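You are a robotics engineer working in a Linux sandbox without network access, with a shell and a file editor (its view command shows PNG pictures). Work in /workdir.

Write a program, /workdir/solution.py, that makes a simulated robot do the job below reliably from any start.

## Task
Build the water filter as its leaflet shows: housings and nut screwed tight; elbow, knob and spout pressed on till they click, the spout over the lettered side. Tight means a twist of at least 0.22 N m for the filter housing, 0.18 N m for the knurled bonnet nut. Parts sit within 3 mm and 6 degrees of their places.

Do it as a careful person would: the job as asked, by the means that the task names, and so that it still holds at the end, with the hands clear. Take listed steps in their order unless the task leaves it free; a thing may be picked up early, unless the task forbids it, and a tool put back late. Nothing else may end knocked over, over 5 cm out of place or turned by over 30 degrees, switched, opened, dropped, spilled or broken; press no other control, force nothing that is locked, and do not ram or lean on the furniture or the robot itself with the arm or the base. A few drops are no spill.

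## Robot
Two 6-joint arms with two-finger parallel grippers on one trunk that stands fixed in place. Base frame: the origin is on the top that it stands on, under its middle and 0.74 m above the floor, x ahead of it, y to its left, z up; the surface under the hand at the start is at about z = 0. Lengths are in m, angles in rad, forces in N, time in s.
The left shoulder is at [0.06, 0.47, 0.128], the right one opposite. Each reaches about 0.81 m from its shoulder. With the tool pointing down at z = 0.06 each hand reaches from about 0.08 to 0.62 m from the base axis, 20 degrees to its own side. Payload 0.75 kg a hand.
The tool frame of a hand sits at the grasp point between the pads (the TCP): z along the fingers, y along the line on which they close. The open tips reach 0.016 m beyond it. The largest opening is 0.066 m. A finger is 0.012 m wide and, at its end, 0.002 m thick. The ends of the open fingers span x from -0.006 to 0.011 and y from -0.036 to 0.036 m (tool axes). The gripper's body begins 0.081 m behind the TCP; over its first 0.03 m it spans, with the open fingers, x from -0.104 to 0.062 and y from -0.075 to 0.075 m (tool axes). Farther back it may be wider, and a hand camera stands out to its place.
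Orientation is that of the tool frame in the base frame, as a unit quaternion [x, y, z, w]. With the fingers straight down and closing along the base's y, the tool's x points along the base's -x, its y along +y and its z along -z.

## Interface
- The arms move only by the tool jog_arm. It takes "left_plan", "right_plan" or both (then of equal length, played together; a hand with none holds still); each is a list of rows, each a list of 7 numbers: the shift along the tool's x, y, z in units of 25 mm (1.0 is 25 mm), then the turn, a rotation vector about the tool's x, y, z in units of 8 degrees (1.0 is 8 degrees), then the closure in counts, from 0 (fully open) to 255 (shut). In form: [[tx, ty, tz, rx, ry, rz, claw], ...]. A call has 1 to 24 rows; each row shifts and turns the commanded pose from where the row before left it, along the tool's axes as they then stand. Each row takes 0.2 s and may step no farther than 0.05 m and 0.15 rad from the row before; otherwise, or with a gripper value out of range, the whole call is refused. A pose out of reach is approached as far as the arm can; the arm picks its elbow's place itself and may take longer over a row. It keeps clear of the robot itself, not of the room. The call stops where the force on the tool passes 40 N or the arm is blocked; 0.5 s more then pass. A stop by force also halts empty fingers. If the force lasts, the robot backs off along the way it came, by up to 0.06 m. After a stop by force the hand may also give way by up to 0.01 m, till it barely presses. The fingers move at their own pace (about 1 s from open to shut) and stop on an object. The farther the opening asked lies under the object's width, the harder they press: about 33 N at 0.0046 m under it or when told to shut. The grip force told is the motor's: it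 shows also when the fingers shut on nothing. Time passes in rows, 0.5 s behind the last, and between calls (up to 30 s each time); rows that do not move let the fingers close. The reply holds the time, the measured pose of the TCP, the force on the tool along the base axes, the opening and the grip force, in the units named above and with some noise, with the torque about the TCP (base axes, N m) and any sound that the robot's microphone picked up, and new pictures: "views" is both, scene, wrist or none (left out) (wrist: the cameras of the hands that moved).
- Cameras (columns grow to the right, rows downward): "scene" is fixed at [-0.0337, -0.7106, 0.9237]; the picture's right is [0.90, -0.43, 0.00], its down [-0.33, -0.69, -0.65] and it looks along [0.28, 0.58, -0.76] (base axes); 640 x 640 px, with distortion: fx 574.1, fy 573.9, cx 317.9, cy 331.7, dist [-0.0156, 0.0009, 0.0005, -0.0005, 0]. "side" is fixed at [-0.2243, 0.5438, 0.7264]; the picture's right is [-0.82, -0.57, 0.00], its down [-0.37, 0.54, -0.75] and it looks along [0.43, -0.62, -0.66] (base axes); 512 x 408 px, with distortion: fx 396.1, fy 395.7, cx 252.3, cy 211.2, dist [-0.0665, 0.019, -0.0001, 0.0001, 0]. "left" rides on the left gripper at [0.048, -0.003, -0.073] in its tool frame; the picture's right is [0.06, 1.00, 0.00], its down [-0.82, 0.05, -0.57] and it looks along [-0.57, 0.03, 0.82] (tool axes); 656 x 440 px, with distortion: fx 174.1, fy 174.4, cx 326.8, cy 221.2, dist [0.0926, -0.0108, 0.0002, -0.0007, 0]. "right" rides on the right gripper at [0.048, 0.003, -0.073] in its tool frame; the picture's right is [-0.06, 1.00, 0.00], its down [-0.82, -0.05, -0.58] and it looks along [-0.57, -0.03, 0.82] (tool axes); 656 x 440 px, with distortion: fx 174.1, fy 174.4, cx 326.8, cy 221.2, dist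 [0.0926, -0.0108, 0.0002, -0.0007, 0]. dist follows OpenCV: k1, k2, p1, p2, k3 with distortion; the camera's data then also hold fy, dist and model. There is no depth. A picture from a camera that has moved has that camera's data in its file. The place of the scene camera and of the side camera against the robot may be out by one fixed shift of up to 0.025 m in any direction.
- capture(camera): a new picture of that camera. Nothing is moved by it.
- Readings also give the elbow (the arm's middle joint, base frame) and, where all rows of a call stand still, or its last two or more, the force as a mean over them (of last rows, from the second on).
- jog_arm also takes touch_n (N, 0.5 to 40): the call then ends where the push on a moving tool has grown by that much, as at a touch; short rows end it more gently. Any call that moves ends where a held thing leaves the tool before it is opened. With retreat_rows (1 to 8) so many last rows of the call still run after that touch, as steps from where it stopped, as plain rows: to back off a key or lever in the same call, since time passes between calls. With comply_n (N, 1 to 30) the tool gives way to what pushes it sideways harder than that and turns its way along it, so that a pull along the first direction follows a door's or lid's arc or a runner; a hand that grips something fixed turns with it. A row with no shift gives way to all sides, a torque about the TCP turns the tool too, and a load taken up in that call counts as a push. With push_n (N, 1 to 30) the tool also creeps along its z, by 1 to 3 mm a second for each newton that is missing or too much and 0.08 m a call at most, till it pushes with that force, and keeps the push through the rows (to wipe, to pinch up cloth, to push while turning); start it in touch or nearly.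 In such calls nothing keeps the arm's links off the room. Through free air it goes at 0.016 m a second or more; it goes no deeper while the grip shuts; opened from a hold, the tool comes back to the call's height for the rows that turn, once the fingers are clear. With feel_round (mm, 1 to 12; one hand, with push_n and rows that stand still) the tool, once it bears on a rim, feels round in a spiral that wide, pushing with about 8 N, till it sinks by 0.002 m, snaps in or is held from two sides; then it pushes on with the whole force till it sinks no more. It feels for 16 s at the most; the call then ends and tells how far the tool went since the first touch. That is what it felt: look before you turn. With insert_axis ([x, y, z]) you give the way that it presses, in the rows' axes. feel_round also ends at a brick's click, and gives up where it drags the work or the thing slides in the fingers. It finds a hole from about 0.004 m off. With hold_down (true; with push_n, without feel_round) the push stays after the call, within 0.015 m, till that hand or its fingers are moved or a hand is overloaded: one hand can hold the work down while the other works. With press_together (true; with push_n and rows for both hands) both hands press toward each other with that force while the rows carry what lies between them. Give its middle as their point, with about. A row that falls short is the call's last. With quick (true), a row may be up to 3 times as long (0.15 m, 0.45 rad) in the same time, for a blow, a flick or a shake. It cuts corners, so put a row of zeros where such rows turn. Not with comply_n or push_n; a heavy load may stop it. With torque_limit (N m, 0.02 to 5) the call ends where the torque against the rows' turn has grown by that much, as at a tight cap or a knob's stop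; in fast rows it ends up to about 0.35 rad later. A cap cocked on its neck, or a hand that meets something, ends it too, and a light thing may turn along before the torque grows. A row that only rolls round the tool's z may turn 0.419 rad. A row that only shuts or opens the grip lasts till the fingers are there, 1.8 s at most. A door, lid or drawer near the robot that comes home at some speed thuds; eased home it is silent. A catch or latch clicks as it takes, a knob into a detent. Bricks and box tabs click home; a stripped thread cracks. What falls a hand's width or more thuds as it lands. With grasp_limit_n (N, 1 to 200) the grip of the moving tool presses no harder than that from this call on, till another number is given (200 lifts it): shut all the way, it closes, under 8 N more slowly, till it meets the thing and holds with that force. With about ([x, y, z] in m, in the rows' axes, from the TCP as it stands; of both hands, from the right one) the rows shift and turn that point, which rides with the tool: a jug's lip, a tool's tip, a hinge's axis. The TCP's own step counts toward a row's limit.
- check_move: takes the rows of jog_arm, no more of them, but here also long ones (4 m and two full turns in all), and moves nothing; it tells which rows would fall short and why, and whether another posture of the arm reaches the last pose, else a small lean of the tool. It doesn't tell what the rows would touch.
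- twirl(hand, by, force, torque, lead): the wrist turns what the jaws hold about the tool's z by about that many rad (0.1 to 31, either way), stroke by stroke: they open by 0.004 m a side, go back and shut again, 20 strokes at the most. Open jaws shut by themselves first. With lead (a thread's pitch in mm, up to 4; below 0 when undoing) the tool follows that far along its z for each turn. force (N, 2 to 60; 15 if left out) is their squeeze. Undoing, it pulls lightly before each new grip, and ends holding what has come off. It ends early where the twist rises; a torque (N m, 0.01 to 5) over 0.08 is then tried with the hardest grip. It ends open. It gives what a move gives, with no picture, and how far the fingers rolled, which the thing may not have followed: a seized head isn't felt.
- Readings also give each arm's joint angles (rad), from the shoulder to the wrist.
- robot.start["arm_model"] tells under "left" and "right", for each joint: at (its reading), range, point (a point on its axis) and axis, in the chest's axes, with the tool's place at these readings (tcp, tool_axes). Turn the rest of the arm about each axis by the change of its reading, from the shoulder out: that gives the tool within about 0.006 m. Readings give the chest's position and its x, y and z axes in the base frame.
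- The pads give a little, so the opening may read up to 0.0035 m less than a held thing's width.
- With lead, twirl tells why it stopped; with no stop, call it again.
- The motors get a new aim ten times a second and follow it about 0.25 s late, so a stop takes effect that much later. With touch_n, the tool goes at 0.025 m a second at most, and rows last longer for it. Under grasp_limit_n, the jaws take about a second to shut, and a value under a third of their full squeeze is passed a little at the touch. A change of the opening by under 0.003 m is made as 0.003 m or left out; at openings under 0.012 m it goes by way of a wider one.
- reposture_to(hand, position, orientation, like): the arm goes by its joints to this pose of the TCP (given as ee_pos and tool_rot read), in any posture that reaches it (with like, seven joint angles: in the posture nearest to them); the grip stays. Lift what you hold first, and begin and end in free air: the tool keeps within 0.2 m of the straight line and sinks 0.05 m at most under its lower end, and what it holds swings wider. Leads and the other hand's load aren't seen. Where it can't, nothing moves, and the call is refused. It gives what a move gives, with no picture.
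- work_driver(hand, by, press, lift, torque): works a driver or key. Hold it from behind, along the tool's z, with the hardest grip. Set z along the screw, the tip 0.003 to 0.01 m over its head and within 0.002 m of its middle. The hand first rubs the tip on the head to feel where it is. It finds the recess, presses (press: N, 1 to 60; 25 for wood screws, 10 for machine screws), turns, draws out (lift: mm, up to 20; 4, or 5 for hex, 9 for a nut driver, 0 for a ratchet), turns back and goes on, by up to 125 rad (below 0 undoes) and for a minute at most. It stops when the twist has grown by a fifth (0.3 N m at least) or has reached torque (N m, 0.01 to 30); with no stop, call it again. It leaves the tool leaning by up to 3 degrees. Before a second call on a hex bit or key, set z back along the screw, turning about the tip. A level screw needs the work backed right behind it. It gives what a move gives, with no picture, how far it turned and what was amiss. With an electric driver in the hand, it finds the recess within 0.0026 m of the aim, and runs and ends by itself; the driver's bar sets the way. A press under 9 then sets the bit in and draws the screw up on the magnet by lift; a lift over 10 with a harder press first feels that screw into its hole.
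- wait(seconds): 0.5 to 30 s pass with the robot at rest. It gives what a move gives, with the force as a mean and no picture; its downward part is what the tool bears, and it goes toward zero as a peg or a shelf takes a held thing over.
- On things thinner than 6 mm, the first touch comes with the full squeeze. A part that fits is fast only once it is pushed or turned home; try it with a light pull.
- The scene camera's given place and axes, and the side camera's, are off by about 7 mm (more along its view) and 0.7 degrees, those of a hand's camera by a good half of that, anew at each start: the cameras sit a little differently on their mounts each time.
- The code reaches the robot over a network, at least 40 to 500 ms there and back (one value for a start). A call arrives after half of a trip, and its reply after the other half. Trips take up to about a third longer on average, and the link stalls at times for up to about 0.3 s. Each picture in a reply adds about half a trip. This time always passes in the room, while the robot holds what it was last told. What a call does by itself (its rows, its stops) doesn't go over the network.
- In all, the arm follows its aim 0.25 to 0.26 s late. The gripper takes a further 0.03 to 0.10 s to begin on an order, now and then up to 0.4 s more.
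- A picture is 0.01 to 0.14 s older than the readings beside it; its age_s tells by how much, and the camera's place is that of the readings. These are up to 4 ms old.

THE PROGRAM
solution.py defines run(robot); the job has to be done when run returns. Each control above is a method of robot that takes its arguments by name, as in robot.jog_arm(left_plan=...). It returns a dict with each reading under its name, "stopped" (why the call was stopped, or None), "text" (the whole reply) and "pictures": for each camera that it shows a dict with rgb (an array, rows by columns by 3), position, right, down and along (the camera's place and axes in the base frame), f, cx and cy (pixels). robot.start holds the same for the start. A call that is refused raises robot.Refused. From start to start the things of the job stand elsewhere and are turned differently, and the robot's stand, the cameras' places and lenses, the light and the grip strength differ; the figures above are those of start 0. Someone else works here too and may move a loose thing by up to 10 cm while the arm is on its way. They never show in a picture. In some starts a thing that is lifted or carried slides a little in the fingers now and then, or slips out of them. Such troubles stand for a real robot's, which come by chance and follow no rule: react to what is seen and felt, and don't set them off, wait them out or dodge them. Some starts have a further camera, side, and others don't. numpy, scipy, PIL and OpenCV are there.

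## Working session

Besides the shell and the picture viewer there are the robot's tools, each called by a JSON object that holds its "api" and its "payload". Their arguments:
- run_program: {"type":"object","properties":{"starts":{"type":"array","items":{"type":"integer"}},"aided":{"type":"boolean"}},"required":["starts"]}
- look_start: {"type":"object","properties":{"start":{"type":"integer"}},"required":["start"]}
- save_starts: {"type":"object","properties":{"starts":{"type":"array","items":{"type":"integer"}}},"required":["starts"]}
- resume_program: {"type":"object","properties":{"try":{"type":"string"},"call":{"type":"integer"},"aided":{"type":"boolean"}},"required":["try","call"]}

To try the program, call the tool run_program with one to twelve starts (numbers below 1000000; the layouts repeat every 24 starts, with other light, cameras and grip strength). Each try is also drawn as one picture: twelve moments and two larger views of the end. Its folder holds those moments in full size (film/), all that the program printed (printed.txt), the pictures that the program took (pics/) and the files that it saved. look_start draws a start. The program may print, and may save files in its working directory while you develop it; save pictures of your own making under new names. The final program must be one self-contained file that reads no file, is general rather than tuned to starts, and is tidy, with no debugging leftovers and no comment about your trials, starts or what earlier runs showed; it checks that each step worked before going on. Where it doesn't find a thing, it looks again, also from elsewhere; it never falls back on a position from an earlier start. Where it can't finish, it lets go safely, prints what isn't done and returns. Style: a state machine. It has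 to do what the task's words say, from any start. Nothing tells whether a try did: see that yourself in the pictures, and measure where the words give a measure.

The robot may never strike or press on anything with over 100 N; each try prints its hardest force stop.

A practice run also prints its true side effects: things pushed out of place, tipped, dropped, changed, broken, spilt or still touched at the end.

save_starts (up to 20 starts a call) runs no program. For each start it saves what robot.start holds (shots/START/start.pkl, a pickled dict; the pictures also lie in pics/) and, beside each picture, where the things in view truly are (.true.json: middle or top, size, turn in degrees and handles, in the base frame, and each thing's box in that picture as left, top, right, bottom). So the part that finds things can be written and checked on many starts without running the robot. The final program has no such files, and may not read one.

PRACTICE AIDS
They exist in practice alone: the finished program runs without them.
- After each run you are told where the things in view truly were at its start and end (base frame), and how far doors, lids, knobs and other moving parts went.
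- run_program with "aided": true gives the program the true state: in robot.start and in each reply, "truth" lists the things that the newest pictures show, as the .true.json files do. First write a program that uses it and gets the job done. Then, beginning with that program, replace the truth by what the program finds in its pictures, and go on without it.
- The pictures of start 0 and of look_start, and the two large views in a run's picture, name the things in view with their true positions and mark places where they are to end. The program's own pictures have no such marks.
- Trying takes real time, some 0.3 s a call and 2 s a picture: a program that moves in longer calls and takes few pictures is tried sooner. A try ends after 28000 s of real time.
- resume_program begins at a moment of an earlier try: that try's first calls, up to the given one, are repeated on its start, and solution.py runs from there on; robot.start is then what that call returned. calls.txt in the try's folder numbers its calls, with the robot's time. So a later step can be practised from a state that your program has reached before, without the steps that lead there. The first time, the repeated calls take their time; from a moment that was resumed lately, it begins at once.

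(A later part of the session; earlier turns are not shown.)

```bash
cd /workdir && cat src/i_job.py | sed -n 1,420p
```

```text
# ------------------------------------------------------------------ the job

PATIENCE = 9    # mishaps in one step, after which the job is given up
AWKWARD = 45    # the cost over which a plan is no good
SNUG = 0.16     # N m: a twist that shows a thread to be run down
COST = attrgetter("cost")
LEANS = np.array([0, -10, 10, -20, 20, -30]) * DEG
ALL_LEANS = np.arange(-150, 151, 7.5) * DEG


class Job:
    """The state machine: each state is a method that gives the next one."""

    def __init__(self, robot):
        self.robot = robot
        self.arms = [Arm(robot, "left"), Arm(robot, "right")]
        self.base = Thing("base")
        self.steps = [(step, Thing(step.kind)) for step in STEPS]
        self.todo = list(self.steps)
        self.room = Room(self.arms, [Thing("robot", pose()), Thing("leaflet"), self.base, Thing("rack")]
                         + [part for _, part in self.todo])
        self.views = []      # those from the lookouts, till the arms are calibrated
        self.fitted = {}     # the parts that are in, with their places in the base's axes
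        self.lost = {}       # the parts to look for, with their last places
        self.leads = []      # the spots that have been looked at in vain in this step
        self.tried = set()   # the parts that have been brought to their seats
        self.flaws = []      # what has gone wrong for good
        self.mishaps = 0     # in this step
        self.setbacks = 0    # how often a finished step has come undone
        self.step = self.part = self.plan = self.arm = None
        self.held = None     # the part's pose in the tool's axes, as measured
        self.sketch = None   # its outline as it looked when the fingers shut
        self.offset = np.zeros(3)    # how far the seat is seen to lie off its station

    def run(self):
        state = self.look_around
        state = resumed(self) or state  #D
        while state:
            try:
                checkpoint(self, state)  #D
                state = state()
            except (Trouble, self.robot.Refused, ValueError) as trouble:
                print(f"{self.step.kind if self.step else 'start'}, {state.__name__}: {trouble}"[:90])
                note("TROUBLE", traceback.format_exc() if isinstance(trouble, ValueError) else trouble)  #D
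                self.mishaps += 1
                hopeless = self.mishaps - PATIENCE - 3
                state = self.recover if hopeless < 0 else self.abandon if hopeless == 0 else None
        undone = self.flaws + [step.kind for step, _ in self.todo]
        print("Not done: " + ", ".join(undone) if undone else "The filter is built.")

    # ---- what is where

    def target(self, height, angle=None):
        """The place of the part over its station."""
        if angle is None:
            angle = self.plan.turn if self.plan else 0
        return self.base.place @ pose([self.step.station * MM, 0, height * MM]) @ spun(angle)

    def height(self, point):
        return carry(self.arm.tool(), point)[2] / MM - self.base.place[2, 3] / MM

    def askew(self):
        """How far the held part points off its direction, if it has one."""
        if self.held is None or self.part.shape.round or self.plan.rest is not None:
            return 0.0
        return heading(inverse(self.target(0)) @ self.arm.tool() @ self.held)

    def stack(self):
        """The parts that are in at this step's station, from the bottom up."""
        return [part for part, seat in self.fitted.items() if abs(seat[0, 3] / MM - self.step.station) < 5]

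    def bare_cartridges(self):
        """The cartridges that are in with no housing over them, each with its stopper."""
        columns = [[part for step, part in self.steps if step.station == station] for station in (SEDIMENT, CARBON)]
        return [(cartridge, stopper) for _, cartridge, stopper, housing in columns
                if cartridge in self.fitted and housing not in self.tried]

    def clicked(self):
        return any("snap" in arm.heard for arm in self.arms)

    def place_base(self, place):
        self.base.place = place
        for part, seat in self.fitted.items():
            part.place = place @ seat

    def place_in_base(self, place):
        self.part.place, self.fitted[self.part] = place, inverse(self.base.place) @ place

    def lose(self, part):
        self.fitted.pop(part, None)
        self.lost.setdefault(part, part.place)
        part.place = None

    def track_base(self, *views):
        """Measures the base anew; if it is not about where it was, looks for it farther off."""
        shape, last, others = self.base.shape, self.base.place, self.room.around(self.base)
        slack = (4, 4, 1, 0.15, 0.15, 2)
        turned = [raised(last, up * MM) @ spun(angle * DEG) for angle in range(-2, 3) for up in (-1.5, 1.5)]
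        starts = [last] + [start for _, start in slide(views, shape, turned, grid(8 * MM, 1.33 * MM), others)[:3]]
        place = max((fit(views, shape, last, slack, others, start=start)[0] for start in starts),
                    key=lambda place: likeness(views, shape, place, others=others)[0] - 3 * norm((place - last)[:3, 3]))
        note("base moved", np.round(to_twist(inverse(last) @ place) / MM, 1), likeness(views, shape, place, others=others))  #D
        if likeness(views, shape, place, others=others)[0] > 0.2:
            return self.place_base(place)
        _, start = slide(views, shape, [last @ spun(a * DEG) for a in range(-45, 46, 3)], grid(0.12, 6 * MM), blur=3.0)[0]
        place, _ = fit(views, shape, start, slack, reaches=(6, 4, 3, 2, 2))
        if likeness(views, shape, place)[0] > 0.3:
            self.place_base(place)
        raise Trouble("the base is not where it was")

    def watch(self, view):
        """Sees that the tall loose parts which the view shows are still in their places."""
        for _, part in self.todo[1:]:
            others = self.room.around(part)
            if part.place is not None and part.shape.radius > 0.04 and visibility(view, part.middle(), others) > 0.7:
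                score, _ = slide([view], part.shape, [part.place], grid(12 * MM, 2 * MM), others)[0]
                note("watch", part.kind, round(score, 2))  #D
                if score < 0.13:
                    self.lose(part)
                    raise Trouble(f"a {part.kind} has been moved")

    def close_ups(self, part):
        views = self.room.circle(part.middle(), 0.06 + 1.3 * part.shape.radius)
        for view in views: snap(self, view, "close", part)  #D
        return views

    def doubt(self, part, last, place):
        """What speaks against finding the part there: it is far from its last place, out of reach or was a false lead."""
        middle = carry(place, part.shape.middle)
        far = 0 if last is None else norm(middle[:2] - last[:2, 3])
        return (0.08 * ramp(far, 0.12, 0.3) + 0.3 * ramp(abs(middle[0] - 0.22), 0.26, 0.34)
                + 0.05 * sum(norm(middle - lead) < 0.04 for lead in self.leads))

    def study(self, part, guesses, doubt=lambda place: 0):
        """Looks at the guessed places from close by and puts the part where it is seen best, if anywhere."""
        found, enough = [(-np.inf, None)], 0.32 if part.shape.shiny else 0.28
        for part.place in guesses:
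            self.leads.append(part.middle())
            views = self.close_ups(part)
            score, place = identify(views, part, self.room.around(part)) if views else (0, None)
            if score > enough:
                self.leads.pop()
                found = ranked(found + [(score - doubt(place), place)])
            if found[0][0] > 1.25 * enough:
                break
        part.place = found[0][1]
        note("STUDY", part.kind, round(found[0][0], 2), part.place is not None and (np.round(part.middle() / MM), round(tilt(part.place) / DEG)))  #D
        if part.place is not None and views: snap(self, views[-1], "studied", part)  #D
        return part.place is not None

    def measure(self, closely):
        """Where the part is seen at its station: that place, its likeness there and that in its seat."""
        step, part = self.step, self.part
        self.place_in_base(self.target(step.seat))
        self.arm.set_opening(OPENING)
        views = closely and self.close_ups(part) or [self.arm.look()]
        self.track_base(*views)
        seat, others = part.place, self.room.around(part)
        places = [raised(seat, up * MM) @ spun(angle * DEG) for up in np.arange(0, step.entry - step.seat + 3, 1.5)
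                  for angle in ([0] if part.shape.round else range(-180, 180, 4))]
        if not part.shape.round:    # it may lean while it is loose
            _, start = slide(views, part.shape, places, STILL, others, 2.0)[0]
            places = [start @ pose(axes=turn((tip + Z * angle) * DEG)) for tip in grid(6, 1.5) for angle in (-4, 0, 4)]
        _, start = slide(views, part.shape, places, grid(0.7 * MM, 0.7 * MM), others)[0]
        place, _ = fit(views, part.shape, start, (0.7, 0.7, 10, 1, 1, 10), others)
        score, seated = (likeness(views, part.shape, each, others=others)[0] for each in (place, seat))
        note("INSPECT", step.kind, round(score, 2), np.round(to_twist(inverse(seat) @ place) / np.repeat([MM, DEG], 3), 1), "at seat", round(seated, 2)); snap(self, views[-1], "after")  #D
        if score < 0.22 and not closely:
            return self.measure(True)
        return place, score, seated

    # ---- planning

    def takes(self, grips, leans):
        """The ways in which an arm can take the part."""
        part = self.part
        for arm, grip, lean in product(self.arms, grips, leans):
            gap = min((grip.width + 18) * MM, OPENING)
            for spin in np.array(grip.spins) * DEG:
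                hold = grip.tool(spin, lean)
                cost = self.room.effort(arm, part.place @ hold, 0.035, gap, part, 3 if part in self.fitted else 8)
                cost += grip.cost + 3 * abs(np.sin(spin)) * (part.kind == "gasket")    # its rest leaves room at the sides
                if cost < AWKWARD and fits_hand(part.shape, hold, grip.width):
                    yield Plan(cost, arm, grip, spin, lean)

    def seatings(self, takes, any_way_round=False):
        """Completes each take with the best way into the seat."""
        bottom, directed = max(self.step.seat, self.step.lowest), not self.part.shape.round

        @lru_cache(None)
        def effort(arm, grip, spin, lean):
            end = self.target(bottom, 0) @ grip.tool(spin * DEG, lean)
            cost = self.room.effort(arm, end, (self.step.clear + 14 - bottom) * MM, (grip.width + 6) * MM, self.part)
            return cost + abs(lean / DEG - grip.lean) / 12 - abs(end[:3, 1] @ self.base.place[:3, 0])

        for take in takes:
            cost, angle = min((effort(take.arm, take.grip, round(take.spin / DEG + angle) % 360, take.lean)
                               + 15 * (directed and angle > 0), angle)
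                              for angle in range(0, 360, 360 if directed and not any_way_round else 15))
            yield replace(take, cost=take.cost + cost, turn=angle * DEG)

    def slanted_holds(self):
        """The holds by which a part that lies could go straight into its seat, the best first."""
        plans = [Plan(grip.cost, arm, grip, spin * DEG, side * lean * DEG)
                 for arm, grip, side, lean in product(self.arms, GRIPS[self.step.kind], (-1, 1), (30, 45, 60))
                 for spin in grip.spins]
        plans = self.seatings([plan for plan in plans if fits_hand(self.part.shape, plan.hold(), plan.grip.width)], True)
        return [(plan.cost, plan.arm, plan.hold()) for plan in sorted(plans, key=COST) if plan.cost < AWKWARD]

    def set_downs(self, takes):
        """Completes the best takes with a free spot where the part is stood up or, if it has a peg, laid handily."""
        part, shape = self.part, self.part.shape
        spots = list(self.room.free_spots(part, part.middle(), self.target(0, 0)[:3, 3]))
        slanted = self.slanted_holds() if shape.peg else []

        def attitude(axes):
            return 10 * abs(axes[2, 2]) if shape.peg else min(tilt(axes) / (2 * DEG), 8 + tilt(axes) / (8 * DEG))

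        def onward(rest):
            lying = about(carry(rest, shape.middle), swing(rest[:3, 2], unit(rest[:3, 2] * [1, 1, 0]))) @ rest
            least = AWKWARD if slanted else 0
            for cost, arm, hold in slanted:
                if cost < least and abs(lying[2] @ hold[:, 1]) < 0.14:
                    least = min(least, cost + self.room.effort(arm, lying @ hold, 0.035, 0.04, part))
            return least

        takes = sorted(takes, key=lambda take: take.cost + abs(take.lean) / (8 * DEG))
        for take in [take for arm in self.arms for take in [take for take in takes if take.arm is arm][:6]]:
            gap, back, plans = (take.grip.width + 12) * MM, take.hold()[:3, :3].T, []
            leans = {min(np.arange(-most, most + 1, 2.5) * DEG, key=lambda lean: attitude(pointing(0, lean) @ back) + abs(lean))
                     for most in np.arange(22.5, 61, 7.5)}
            for (rank, spot), yaw in product(enumerate(spots), np.arange(0, 360, 45) * DEG):
                ways = []
                for lean in leans:
                    rest = pose(axes=pointing(yaw, lean) @ back) @ pose(-shape.middle)
                    rest = pose(spot - Z * carry(rest, shape.hull)[:, 2].min()) @ rest
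                    cost = rank / 2 + attitude(rest) + self.room.effort(take.arm, rest @ take.hold(), 0.035, gap, part)
                    ways.append(replace(take, cost=take.cost + cost, rest=rest))
                plans.append(min(ways, key=COST))
            best = None
            for plan in sorted(plans, key=COST):
                if not best or plan.cost < best.cost:
                    plan.cost += onward(plan.rest)
                    best = min(best or plan, plan, key=COST)
            yield best

    def adopt(self, plans, most):
        """Takes up the best plan that the robot's body allows; after mishaps, chance has a say."""
        chance, best = np.random.default_rng(self.mishaps), None
        plans = [replace(plan, cost=plan.cost + max(self.mishaps - 1, 0) * chance.random()) for plan in plans]
        for plan in sorted(plans, key=COST):
            if plan.cost < most:
                self.use(plan.arm)
                end = self.target(self.step.entry, plan.turn) if plan.rest is None else plan.rest
                leeway = min(plan.arm.leeway(place @ plan.hold()) for place in (self.part.place, end))
                cost = plan.cost + 15 * ramp(leeway, 14 * MM, 2 * MM) ** 2
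                if leeway and cost < most:
                    most, best = cost, plan
                    note("PLAN", self.step.kind, plan.arm.name, round(cost, 1), "leeway", leeway / MM, "tips", plan.grip.tips, "lean", round(plan.lean / DEG), "yaws", round(heading(-self.part.place @ plan.hold()) / DEG), round(heading(-end @ plan.hold()) / DEG), "rest", plan.rest is not None and (np.round(end[:3, 3] / MM), round(tilt(end) / DEG)))  #D
        if best:
            self.plan = best
            self.use(best.arm)
        return best

    def sweep(self):
        """The arm, the lean and the run of the hand's turns that give the best stroke on a thread."""
        grip, spins, sweeps = self.step.grip(), np.arange(720, 0, -7.5) * DEG, []
        for arm, lean in product(self.arms, np.array([0, 15, -15, 20, -20, 25, -25, 30, -30, 35, -35]) * DEG):
            tools = [self.part.place @ grip.tool(spin, lean) for spin in spins[:48]]
            way = [arm.joints_for(tool) for tool in tools]
            free = self.room.clearance(arm, way, (grip.width + 10) * MM, self.stack(), alone=True)
            good = np.tile((free > 8 * MM) & [arm.reaches(tool) for tool in tools], 2)
            for first, last in np.flatnonzero(np.diff(np.r_[False, good, False])).reshape(-1, 2):
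                strain = max(ramp(arm.overreach(tool), -0.1, 0) for tool in (tools * 2)[first:last])
                merit = min(last - first, 14) - abs(lean) / (4 * DEG) - 2 * strain
                sweeps.append((merit, arm, lean, spins[first:last][:40]))
        return max(sweeps, key=lambda sweep: sweep[0])[1:]

    # ---- motions

    def use(self, arm):
        self.arm = arm
        self.room.make_way(arm)

    def hover(self, tool, gap):
        """Takes the empty hand to a pose and looks."""
        self.arm.set_opening(gap * MM)
        return self.room.travel(self.arm, tool, rest=1, look=True)

    def carry_to(self, place):
        """Takes the held part to a place and looks."""
        load = carry(self.held, self.part.shape.hull[::2])
        return self.room.travel(self.arm, place @ inverse(self.held), [self.part], load, rest=1, look=True)

    def headroom(self, tool):
        """How far the tool has to rise for its fingertips to pass over the part."""
        return carry(self.part.place, self.part.shape.hull)[:, 2].max() - carry(tool, Z * FINGERTIP)[2]

    def lift(self):
        """Lifts the held part, and all the way out if it is at its station."""
        foot, rise = self.held[:3, 3], 0.03
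        if norm((carry(self.arm.tool(), foot) - self.target(0)[:3, 3])[:2]) < 0.03:
            rise = max((self.step.clear + 15 - self.height(foot)) * MM, 5 * MM)
        self.arm.move(self.arm.above(self.arm.tool(), rise))

    def let_go(self):
        self.arm.set_opening(self.arm.gap + 9 * MM)
        self.held = None
        self.arm.follow([self.arm.joints], push=0.1, rest=1)

    def withdraw(self):
        """Takes the open fingers up off the part, first backing out from under it if it overhangs them."""
        arm, start, ways = self.arm, self.arm.tool(), []
        for back in (0, 0.015, 0.03):
            corner = start @ pose(-Z * back)
            end = arm.above(corner, max(self.headroom(corner) + 0.015, 0.025))
            way = arm.line(start, corner, 8 * MM) * bool(back) + arm.line(corner, end, 8 * MM)
            ways.append((np.minimum(self.room.clearance(arm, way, arm.gap), -2 * MM).min() - back / 10, way))
        arm.follow(ways[0][1] if self.part.shape.round else ranked(ways)[0][1])
        arm.set_opening(OPENING)

    def creep(self, point, goal):
        """Lowers a point of the tool onto the goal by small steps that mend the aim; gives how far off it ends."""
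        for _ in range(6):
            error = goal - carry(self.arm.tool(), point)
            note("  creep", np.round(error / MM, 1))  #D
            if error[2] > -1.2 * MM and norm(error[:2]) < 1.5 * MM:
                break
            self.arm.nudge(point, np.clip(error[:2], -0.01, 0.01), [np.clip(-0.9 * error[2], 0, 6 * MM)])
        return norm(goal - carry(self.arm.tool(), point))

    def sink(self, point, bottom, force, line=None):
        """Lowers a point of the tool till it is that low, something snaps or the push has grown to the force.

        It is steered along the upright line through the given point, if there is one.
        """
        arm, push, stalled = self.arm, 0.1, False
        for _ in range(30):
            before = self.height(point)
            note("  sink", np.round(carry(inverse(self.target(0, 0)) @ arm.tool(), point) / MM, 1), push, arm.force, arm.torque)  #D
            push += 4 * stalled
            if before < bottom + 0.3 or self.clicked() or stalled and (push > 1.5 * force or arm.force[2] > force):
                break
            stride = 0.4 if stalled else min(before - bottom + 0.3, 2.5 if force < 10 else 4)
            aside = np.zeros(2) if line is None else (line - carry(arm.tool(), point))[:2]
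            try:
                arm.nudge(point, aside * (not stalled), [stride * MM], spin=np.clip(-self.askew(), -DEG, DEG), push=push)
            except Blocked:
                return before
            stalled = before - self.height(point) < 0.6
        return self.height(point)

    def rock(self, bottom):
        """Pushes the held part till it is that low or clicks, from a little to each side if it jams."""
        foot, centre = self.held[:3, 3], self.target(0)[:3, 3]
        for aside in np.array([0 * X, X, Y, -X, -Y, 0 * X]) * 2.5 * MM:
            if self.sink(foot, bottom, self.step.force) < bottom + 1.5 or self.clicked():
                return
            self.arm.nudge(foot, (centre + aside - carry(self.arm.tool(), foot))[:2], [0, 0], push=2)
        raise Trouble("it jams")

    def peck(self, foot, centre):
        """Hops the part from where it bears on the rim to the next likeliest spot, till it sinks."""
        arm, start = self.arm, self.arm.joints
        first = landed = carry(arm.tool(), foot)
        ahead, across, _ = turn(Z * heading(arm.tool())).T
        error = np.clip(self.height(foot) - self.step.entry, -2, 2) * MM    # it lies along the camera's line of sight
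        shifts, lag = grid(4.5 * MM, 0.25 * MM), np.zeros(2)
        spots, odds = centre + ahead * error * 0.7 + shifts, np.exp(-np.hypot(shifts @ ahead, 1.5 * shifts @ across) / MM)
        for index in range(24):
            odds *= 1 - 0.95 * np.exp(-(norm((spots - landed)[:, :2]) / (1.1 * MM)) ** 2)
            spot = spots[odds.argmax()]
            arm.nudge(foot, (spot - first)[:2] + lag, np.array([-2, -3.5, -1, 1, 2.5]) * MM, start, push=0.1)
            landed = carry(arm.tool(), foot)
            note("  peck", *[np.round(carry(inverse(self.target(0, 0)), p) / MM, 1) for p in (spot, landed)], arm.force)  #D
            if first[2] - landed[2] > MM:
                return
            lag = np.clip(lag + (spot - landed)[:2] / min(index + 1.3, 3), -4 * MM, 4 * MM)
        raise Trouble("it does not go in")

    def swung(self, view, shape, turns, shifts, slack):
        """Fits the held part, turned and shifted in the fingers; gives its merit before and after, and its pose there."""
        tool = view.tool()
        place, pinch = tool @ self.held, tool @ pose(PINCH)
        whole = match(view, shape, place, STILL)[1, 0]

        def merit(moved):
            edges, length = match(view, shape, moved, STILL)[:2, 0]
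            change = to_twist(inverse(pinch) @ moved @ inverse(place) @ pinch) / np.repeat([MM, DEG], 3)
            return edges / (max(length, whole) + 5) - 0.04 * norm(change / slack)

        turned = [pinch @ pose(axes=turn(vector * DEG)) @ inverse(pinch) @ place for vector in turns]
        starts = sorted((start for _, start in slide([view], shape, turned, shifts @ tool[:3, :3].T)), key=merit)
        best = max((fit([view], shape, place, slack, frame=pinch, start=start)[0] for start in starts[-3:]), key=merit)
        note("hold", np.round(to_twist(inverse(pinch) @ best @ inverse(place) @ pinch) / np.repeat([MM, DEG], 3), 1), np.round([merit(place), merit(best)], 2), "gap", view.gap)  #D
        return merit(place), merit(best), inverse(tool) @ best

    def check_hold(self, view):
        """Sees whether the part has slid in the fingers; gives how far its foot has gone."""
        if not self.plan.grip.fills(view.gap):
            raise Trouble("it is no longer held as it was taken")
        turns, shifts, before = np.outer(range(-24, 25, 2), Y), np.outer(range(-6, 11), Z * MM), self.held
        old, new, held = self.swung(view, self.sketch, turns, shifts, (1.5, 0.4, 4, 1, 8, 1.5))
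        if max(old, new) < 0.16:
            self.held, self.sketch = inverse(view.tool()) @ raised(view.tool() @ self.held, -0.015), None
            raise Trouble("it has slipped in the fingers")
        if new > old + 0.05:
            note("SLID")  #D
            self.held = held
        self.part.place = view.tool() @ self.held
        return norm((self.held - before)[:3, 3])

    def check_give(self):
        """Sees that it was the part that sank under a push, and not the fingers along it."""
        if not self.clicked() and self.check_hold(self.arm.look()) > 3.5 * MM:
            raise Trouble("it has given way in the fingers")

    def press_once(self, avoid):
        """Presses on the part with the fingertips; gives the height at which it sits and the hand's turn."""
        step, (gap, top) = self.step, self.step.press
```

```bash
cd /workdir && cat src/i_job.py | sed -n 420,830p
```

```text
        step, (gap, top) = self.step, self.step.press
        face, choices = carry(self.part.place, Z * top * MM), []
        for arm, lean, yaw in product(self.arms, LEANS, np.arange(0, 360, 30) * DEG):
            point = np.array([(3.5 - 6 * np.sign(lean) * (gap > 0)) * MM, 0, FINGERTIP])    # where the tips touch
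            tool = pose(face, pointing(yaw, lean)) @ pose(-point)
            cost = abs(lean) / (5 * DEG) + sum(4 * np.cos(yaw - other) ** 2 for other in avoid) + (arm is not self.arm)
            choices.append((cost + self.room.effort(arm, raised(tool, -0.01), 0.03, gap * MM, self.part), arm, tool, point))
        cost, arm, tool, point = min(choices, key=lambda choice: choice[0])
        note("PRESS", arm.name, round(cost, 1), round(np.arcsin(tool[2, 0]) / DEG))  #D
        self.use(arm)
        self.track_base(self.hover(raised(tool, 0.018), gap))
        face = carry(self.part.place, Z * top * MM)
        arm.move(pose(face + Z * 8 * MM, tool[:3, :3]) @ pose(-point), 4 * MM)
        self.creep(point, face + Z * 2 * MM)
        height = self.sink(point, step.seat + top - 5, 30, face) - top
        note("  pressed", round(height, 1), arm.force)  #D
        arm.move(raised(arm.tool(), 0.025))
        return height, heading(tool)

    def twist(self, spins, lean):
        """Turns the gripped part on its axis, bearing down lightly; gives the twist at the end."""
        arm, tools = self.arm, [self.part.place @ self.step.grip().tool(spin, lean) for spin in spins]
        level = carry(arm.tool() - tools[0], PINCH)[2]
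        arm.follow([arm.nearest(raised(tool, level)) for tool in tools], push=3)
        note("  turn", round(spins[-1] / DEG), np.round(carry(inverse(self.target(0, 0)) @ arm.tool(), PINCH) / MM, 1), "T", round(-arm.torque @ arm.tool()[:3, 2], 2), arm.force, arm.gap, arm.squeeze)  #D
        return -arm.torque @ arm.tool()[:3, 2]

    def stroke(self, stages, lean, squeeze, limit):
        """Grips, turns by stages till the twist reaches the limit and lets go; gives the greatest twist."""
        arm, grip, most = self.arm, self.step.grip(), 0
        self.creep(PINCH, carry(self.part.place @ grip.tool(stages[0][0], lean), PINCH))
        arm.set_opening(0)
        arm.send([], rest=1, grasp_limit_n=squeeze)
        if not grip.fills(arm.gap):
            raise Trouble("the fingers did not close on it")
        for spins in stages:
            most = max(most, self.twist(spins, lean))
            if most > limit:
                break
        self.let_go()
        return most

    # ---- states

    def look_around(self):
        """Calibrates the arms and finds the things."""
        self.views += self.room.tour()
        self.place_base(calibrate(self.arms, self.views))
        note("errors", *[np.round(arm.errors / MM, 1) for arm in self.arms], to_twist(self.base.place))  #D
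        survey(self.room, self.views)
        self.lost = {part: None for _, part in self.todo if part.place is None}
        self.views, self.mishaps = [], 0
        return self.choose

    def choose(self):
        """Decides what comes next for the first step that is not done."""
        if not self.todo or self.mishaps >= PATIENCE:
            return self.finish
        if self.base.place is None:
            return self.look_around
        self.step, self.part = step, part = self.todo[0]
        if part.place is None:
            self.lose(part)
        if self.lost:
            return self.review if self.mishaps and self.setbacks < 4 and self.bare_cartridges() else self.search
        *aside, height = (inverse(self.target(0, 0)) @ part.place)[:3, 3] / MM
        pressed = (step.press or step.clicks) and self.mishaps < 3
        highest = step.entry + 3 if step.torque else step.caught + 1 if pressed else step.seat + 3
        if part in self.tried and norm(aside) < 4 and tilt(part.place) < 10 * DEG and height < highest:
            self.place_in_base(self.target(max(height, step.seat)))
            return self.fasten
        return self.choose_grip if part.shape.round else self.scrutinise

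    def review(self):
        """Sees that the bare cartridges are still on; one that is not has its steps taken up again."""
        views = self.room.circle(carry(self.base.place, X * (SEDIMENT + CARBON) / 2 * MM), 0.2, TALLEST)
        self.track_base(*views)
        for part, stopper in self.bare_cartridges():
            score, _ = slide(views, part.shape, [part.place], grid(4 * MM, MM), self.room.around(part))[0]
            note("REVIEW", part.kind, round(score, 2))  #D
            if score < 0.16:
                self.lose(part)
                if stopper in self.tried:    # it will have stayed in the cartridge
                    self.lose(stopper)
                    del self.lost[stopper]
                    part.shape = Shape(*part.shape.solids, STOPPER_TOP)
                self.todo = [entry for entry in self.steps if entry in self.todo or entry[1] in (part, stopper)]
                self.plan, self.mishaps, self.setbacks = None, 0, self.setbacks + 1
        return self.search if self.mishaps else self.choose

    def search(self):
        """Looks for a lost part from high over its last place, in its seat, then from all the lookouts."""
        part = max(self.lost, key=lambda part: part.shape.radius)
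        last = self.lost.pop(part)
        doubt = partial(self.doubt, part, last)
        if last is not None:
            views = self.room.circle(last[:3, 3] * [1, 1, 0], 0.2, TALLEST)
            if self.study(part, guesses(views, part.shape, self.room.around(), doubt) + [last], doubt):
                return self.choose
        if part is self.part and part in self.tried and self.mishaps not in (3, 6):
            part.place, score, _ = self.measure(True)
            del self.fitted[part]
            if score > (0.13 if self.step.hidden else 0.3):
                return self.choose
            part.place = None
        views = self.room.tour()
        self.track_base(*best_views(views, self.base.middle(), []))
        if not self.study(part, guesses(views, part.shape, self.room.around(), doubt), doubt) and part is self.part:
            raise Trouble("it is nowhere to be seen")
        return self.choose

    def scrutinise(self):
        """Measures from close by how the part stands or lies."""
        last = self.part.place
        if not self.study(self.part, [last]):
            self.part.place = last
            raise Trouble("it is not where it was")
        return self.choose_grip

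    def choose_grip(self):
        """Picks the arm and the grip; a part that cannot go straight to its seat is first put elsewhere."""
        grips, peg, standing = GRIPS[self.step.kind], self.part.shape.peg, tilt(self.part.place) < 15 * DEG
        if standing and self.adopt(self.seatings(self.takes(grips[:1], LEANS)), AWKWARD / 2):
            return self.approach
        takes = list(self.takes(grips if standing or peg else grips[1:] or grips, ALL_LEANS))
        direct = [take for take in takes if peg or take.grip is grips[0]]
        if self.adopt(self.seatings(direct, not standing), AWKWARD):
            return self.approach
        plans = list(self.set_downs(takes))
        if self.adopt(plans, AWKWARD):
            return self.approach
        plans += self.set_downs(self.takes(list(snatches(self.part)), np.arange(-45, 46, 15) * DEG))
        if self.adopt(plans, 2 * AWKWARD):
            return self.approach
        raise Trouble("no hand can take it where it is")

    def approach(self):
        """Comes down round the part, measuring it on the way."""
        arm, part, grip, hold = self.arm, self.part, self.plan.grip, self.plan.hold()
        rises = max(self.headroom(part.place @ hold) + 0.02, 0.035) + np.arange(5) * 0.01
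        free = self.room.clearance(arm, [arm.nearest(arm.above(part.place @ hold, up)) for up in rises],
                                   (grip.width + 26) * MM, [part])
        rise, others = rises[np.argmax(free > 0.012)], self.room.around(part)
        slack = (5, 5, 0.4, 0.1, 0.1, 0.1) if part.shape.round and tilt(part.place) < DEG else (5, 5, 0.4, 0.5, 0.5, 3)
        view = self.hover(arm.above(part.place @ hold, rise), grip.width + 26)
        _, start = slide([view], part.shape, [part.place], grid(12 * MM, MM), others)[0]
        place, _ = fit([view], part.shape, part.place, slack, others, start=start)
        note("part moved", np.round(to_twist(inverse(part.place) @ place) / MM, 1), likeness([view], part.shape, place, others=others))  #D
        part.place = place
        snap(self, view, "hover")  #D
        if likeness([view], part.shape, place, others=others)[0] < 0.22:
            raise Trouble("it is not where it was")
        if not self.mishaps:
            self.watch(view)
        arm.set_opening((grip.width + (9 if part.kind == "gasket" else 16)) * MM)
        arm.move(arm.above(part.place @ hold, rise - 0.01))
        arm.follow([arm.nearest(arm.above(part.place @ hold, up)) for up in np.arange(8 * MM, rise - 0.012, 8 * MM)[::-1]])
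        self.creep(Z * FINGERTIP, carry(part.place @ hold, Z * FINGERTIP))
        view = arm.look()
        part.place, _ = fit([view], part.shape, place, slack, others)
        note("part moved", np.round(to_twist(inverse(place) @ part.place) / MM, 1), likeness([view], part.shape, part.place, others=others)); snap(self, view, "at")  #D
        if likeness([view], part.shape, part.place, others=others)[0] < 0.12:
            raise Trouble("it is not between the fingers")
        if self.creep(Z * FINGERTIP, carry(part.place @ hold, Z * FINGERTIP)) > 5 * MM:
            raise Trouble("the hand does not get there")
        return self.grasp

    def grasp(self):
        """Shuts the fingers, notes how the part sits in them and lifts it."""
        arm, part = self.arm, self.part
        arm.set_opening(0)
        view = arm.send([], rest=2, look=True, grasp_limit_n=self.step.squeeze)
        note("gap", arm.gap)  #D
        if not self.plan.grip.fills(arm.gap):
            raise Trouble("the fingers did not close on it")
        self.held = inverse(arm.tool()) @ part.place
        note("pinch", np.round(carry(self.held @ self.plan.hold(), PINCH) / MM, 1), "gap", arm.gap)  #D
        self.held[1, 3] -= carry(self.held @ self.plan.hold(), PINCH)[1]
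        if part.kind == "gasket":
            turns = [Y * a + Z * b for a in range(-15, 16, 5) for b in range(-12, 13, 3)]
            self.held = self.swung(view, part.shape, turns, grid(2 * MM, MM, X, Z), (3, 0.4, 3, 2, 8, 6))[2]
        part.place = arm.tool() @ self.held
        self.sketch = sketch(view, part.shape, part.place)
        snap(self, view, "shut")  #D
        if part in self.fitted and self.plan.rest is None and abs(self.askew()) < 40 * DEG:
            return self.push_home
        self.fitted.pop(part, None)
        self.lift()
        return self.bring if self.plan.rest is None else self.set_down

    def set_down(self):
        """Puts the held part on a free spot of the table."""
        arm, rest, hull = self.arm, self.plan.rest, self.part.shape.hull
        view = self.carry_to(raised(rest, 0.025))
        if self.sketch and self.plan.grip.fills(view.gap):
            self.check_hold(view)
        snap(self, view, "down")  #D
        arm.move(raised(rest, 9 * MM) @ inverse(self.held), 4 * MM)
        self.sink(carry(self.held, hull[carry(rest, hull)[:, 2].argmin()]), -6, 2)
        self.part.place = arm.tool() @ self.held
        self.let_go()
        self.withdraw()
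        self.mishaps += 1
        self.lose(self.part)
        return self.choose

    def regard(self):
        """Sees over a bare spot how a part that has slipped sits in the fingers, and feels its length on the table."""
        arm, part = self.arm, self.part
        spots = [pose(spot, self.target(0)[:3, :3] @ turn(Z * angle * DEG))
                 for spot in self.room.free_spots(part, part.middle(), arm.shoulder) for angle in range(0, 360, 45)]

        def handiest(held):
            return ranked((-self.room.effort(arm, spot @ inverse(held), 0.06, arm.gap, part), spot) for spot in spots)[0]

        view = self.carry_to(raised(handiest(self.held)[1], 0.05))
        turns, shifts = np.outer(range(-48, 49, 3), Y), grid(21 * MM, 1.5 * MM, X, Z)
        _, merit, held = self.swung(view, part.shape, turns, shifts, (6, 0.4, 12, 2, 40, 4))
        ease, spot = handiest(held)
        if merit < 0.2 or ease < -AWKWARD:
            self.plan = next(self.set_downs([self.plan]))
            return self.set_down
        self.held, foot = held, held[:3, 3]
        self.carry_to(raised(spot, 0.025))
        arm.move(raised(spot, 0.012) @ inverse(held), 4 * MM)
        error = self.sink(foot, -12, 2) * MM    # it lies along the camera's line of sight
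        self.held = pose((EYE - foot) * error / (arm.tool()[2, :3] @ (foot - EYE))) @ held
        self.sketch = sketch(view, part.shape, view.tool() @ self.held)
        part.place = view.tool() @ self.held; snap(self, view, "regard")  #D
        self.lift()
        return self.bring

    def bring(self):
        """Carries the part over its seat and measures both once more."""
        arm, step = self.arm, self.step
        self.tried.add(self.part)
        view = self.carry_to(self.target(step.clear + 22))
        self.check_hold(view)
        self.track_base(view)
        snap(self, view, "over")  #D
        self.offset = np.zeros(3)
        if step.kind == "stopper":    # the cartridge under it has play on its spigot
            host = self.stack()[-1]
            seen = fit([view], host.shape, host.place, (1.5, 1.5, 0.3, 0.3, 0.3, 0.1), self.room.around(host))[0]
            self.offset = carry(seen - host.place, Z * 0.085) * [1, 1, 0]
            note("host", self.offset / MM)  #D
        arm.move(self.target(step.clear + 11) @ inverse(self.held), 4 * MM)
        if step.clear > step.entry:
            self.creep(self.held[:3, 3], self.target(step.clear + 2)[:3, 3])
            arm.move(self.target(min(step.entry + 11, step.clear)) @ inverse(self.held))
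        view = arm.look()
        self.check_hold(view)
        self.track_base(view)
        snap(self, view, "near")  #D
        return self.insert

    def insert(self):
        """Feels the part into the mouth of its seat and pushes it down."""
        step, foot = self.step, self.held[:3, 3]
        centre = line = self.target(step.entry + 2)[:3, 3] + self.offset
        self.creep(foot, centre)
        while self.sink(foot, step.caught - 0.6, 2, line) > step.caught and not self.clicked():
            self.peck(foot, centre)
            line = None
        self.check_give()
        off = carry(self.arm.tool(), foot) - centre
        if norm(off[:2]) > 3 * MM:    # it has tipped: the mouth holds its foot while the hand rights it
            self.arm.nudge(foot, unit(off[:2]) * 2 * MM - off[:2], [0], push=1)
        if self.part.shape.round:
            self.sink(foot, step.lowest or step.seat - 6, step.force)
        else:    # it cannot be turned once it has clicked, so it is left loose till its direction has been seen
            self.rock(step.seat + (6 if self.plan.turn else 4.5))
            self.check_give()
        note("  end", np.round(self.height(foot), 1), self.arm.force, self.arm.torque)  #D
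        if norm((carry(self.arm.tool(), foot) - centre)[:2]) > 8 * MM:
            raise Trouble("it has slid off its seat")
        return self.release

    def push_home(self):
        """Turns the part that stands loose in its seat to point the right way, then pushes it till it clicks."""
        self.held = inverse(self.arm.tool()) @ self.base.place @ self.fitted.pop(self.part)
        angle, centre = self.askew(), self.target(0)[:3, 3]
        self.arm.follow([self.arm.nearest(about(centre, turn(Z * -angle * share)) @ self.arm.tool())
                         for share in np.linspace(0, 1, int(abs(angle) / 0.1) + 2)[1:]], push=0.1)
        if abs(angle) < 15 * DEG:
            self.rock(self.step.seat - 6)
        self.mishaps += not self.clicked()
        return self.release

    def release(self):
        self.place_in_base(self.target(max(self.height(self.held[:3, 3]), self.step.seat)))
        self.let_go()
        self.withdraw()
        view = self.arm.look()
        self.track_base(view)
        snap(self, view, "free")  #D
        return self.fasten

    def fasten(self):
        """Decides what the part in its seat still needs."""
        if self.step.torque:
            return self.screw
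        if self.clicked():
            return self.inspect
        return self.sight if not self.part.shape.round else self.press if self.step.press else self.inspect

    def sight(self):
        """Measures which way the part points while it stands loose in its seat."""
        if self.mishaps >= PATIENCE:
            return self.finish
        place, score, _ = self.measure(True)
        if score < 0.22:
            raise Trouble("it is not seen in its seat")
        self.place_in_base(place)
        straight = abs(heading(self.fitted[self.part])) < 3 * DEG
        return self.press if straight and self.step.press and self.mishaps % 3 == 2 else self.choose_grip

    def press(self):
        """Presses the part home, from a second side if once is not enough."""
        step, turns, height = self.step, [], np.inf
        while len(turns) < 2 and not self.clicked() and (step.clicks or height > step.seat + 2):
            reached, yaw = self.press_once(turns)
            turns, height = turns + [yaw], min(height, reached)
        if not self.clicked() and (step.clicks or abs(height - step.seat) > 4):
            raise Trouble("it does not go home")
        return self.inspect

    def screw(self):
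        """Runs the part down its thread with a light grip, then tightens it degree by degree."""
        step, part, grip = self.step, self.part, self.step.grip()
        self.place_in_base(self.target((self.fitted[part][2, 3] / MM + step.seat) / 2))    # half way down its thread
        arm, lean, spins = self.sweep()
        note("SWEEP", arm.name, lean / DEG, len(spins))  #D
        self.use(arm)
        holds, twist = [grip.tool(spin, lean) for spin in spins], 0
        self.track_base(self.hover(raised(part.place @ holds[0], 0.03), grip.width + 12))
        arm.move(raised(part.place @ holds[0], 6 * MM))
        for _ in range(int(5 * 2 * np.pi / np.ptp(spins)) + 2):
            if twist < SNUG:
                twist = self.stroke(np.array_split(spins[1:], len(spins) // 7 + 1), lean, 20, SNUG)
            else:
                twist = self.stroke(spins[0] - np.arange(1, 11)[:, None] * DEG, lean, 200, step.torque + 0.2)
                if twist > step.torque + 0.08:
                    arm.move(raised(arm.tool(), 0.04))
                    return self.inspect
            reached = np.argmin([norm(to_twist(inverse(part.place @ hold) @ arm.tool())) for hold in holds])
            back = [arm.nearest(raised(part.place @ hold, 4 * MM)) for hold in holds[reached::-1]]
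            self.track_base(arm.follow(back, rest=1, look=True))
        raise Trouble("it does not get tight")

    def inspect(self):
        """Sees that the part is down in its seat and points the right way."""
        step, part = self.step, self.part
        place, score, seated = self.measure(not part.shape.round or step.hidden or self.mishaps)
        if score < 0.2 and not step.hidden and not self.clicked():
            raise Trouble("it is not seen in its seat")
        sure = score > max(0.25, 1.3 * seated)
        if sure and (place - part.place)[2, 3] > 5 * MM and not step.press and not self.clicked():
            raise Trouble("it is not down in its seat")
        if not part.shape.round and abs(heading(inverse(self.base.place) @ place)) > 6 * DEG:
            self.flaws.append(f"the {step.kind} does not point the right way")
        self.todo.pop(0)
        self.plan, self.mishaps, self.leads, part.shape = None, 0, [], SHAPES[part.kind]
        for arm in self.arms:
            arm.heard = ""
        return self.choose

    def recover(self):
        """After a mishap: tries again with a part that is still held, else draws back and looks for it."""
        if self.held is not None:
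            self.arm.send([], rest=2)
            self.part.place = self.arm.tool() @ self.held
            if self.clicked():
                return self.release
            if self.arm.gap > 2.5 * MM:
                self.lift()
                firm = self.plan.grip.fills(self.arm.gap) and self.plan.rest is None
                if firm and self.mishaps % 4 and self.mishaps < PATIENCE:
                    return self.bring if self.sketch else self.regard
                self.plan = next(self.set_downs([self.plan]))
                return self.set_down
        for self.arm in sorted(self.arms, key=lambda arm: arm is self.arm):
            self.let_go()
            self.arm.rise()
        if self.part:
            self.lose(self.part)
        return self.choose

    def finish(self):
        for arm in sorted(self.arms, key=lambda arm: arm.tool()[2, 3]):
            self.room.park(arm)

    def abandon(self):
        """The last resort when even drawing back fails."""
        for arm in self.arms:
            arm.set_opening(OPENING)
            arm.send([], rest=1)


def run(robot):
    Job(robot).run()
```

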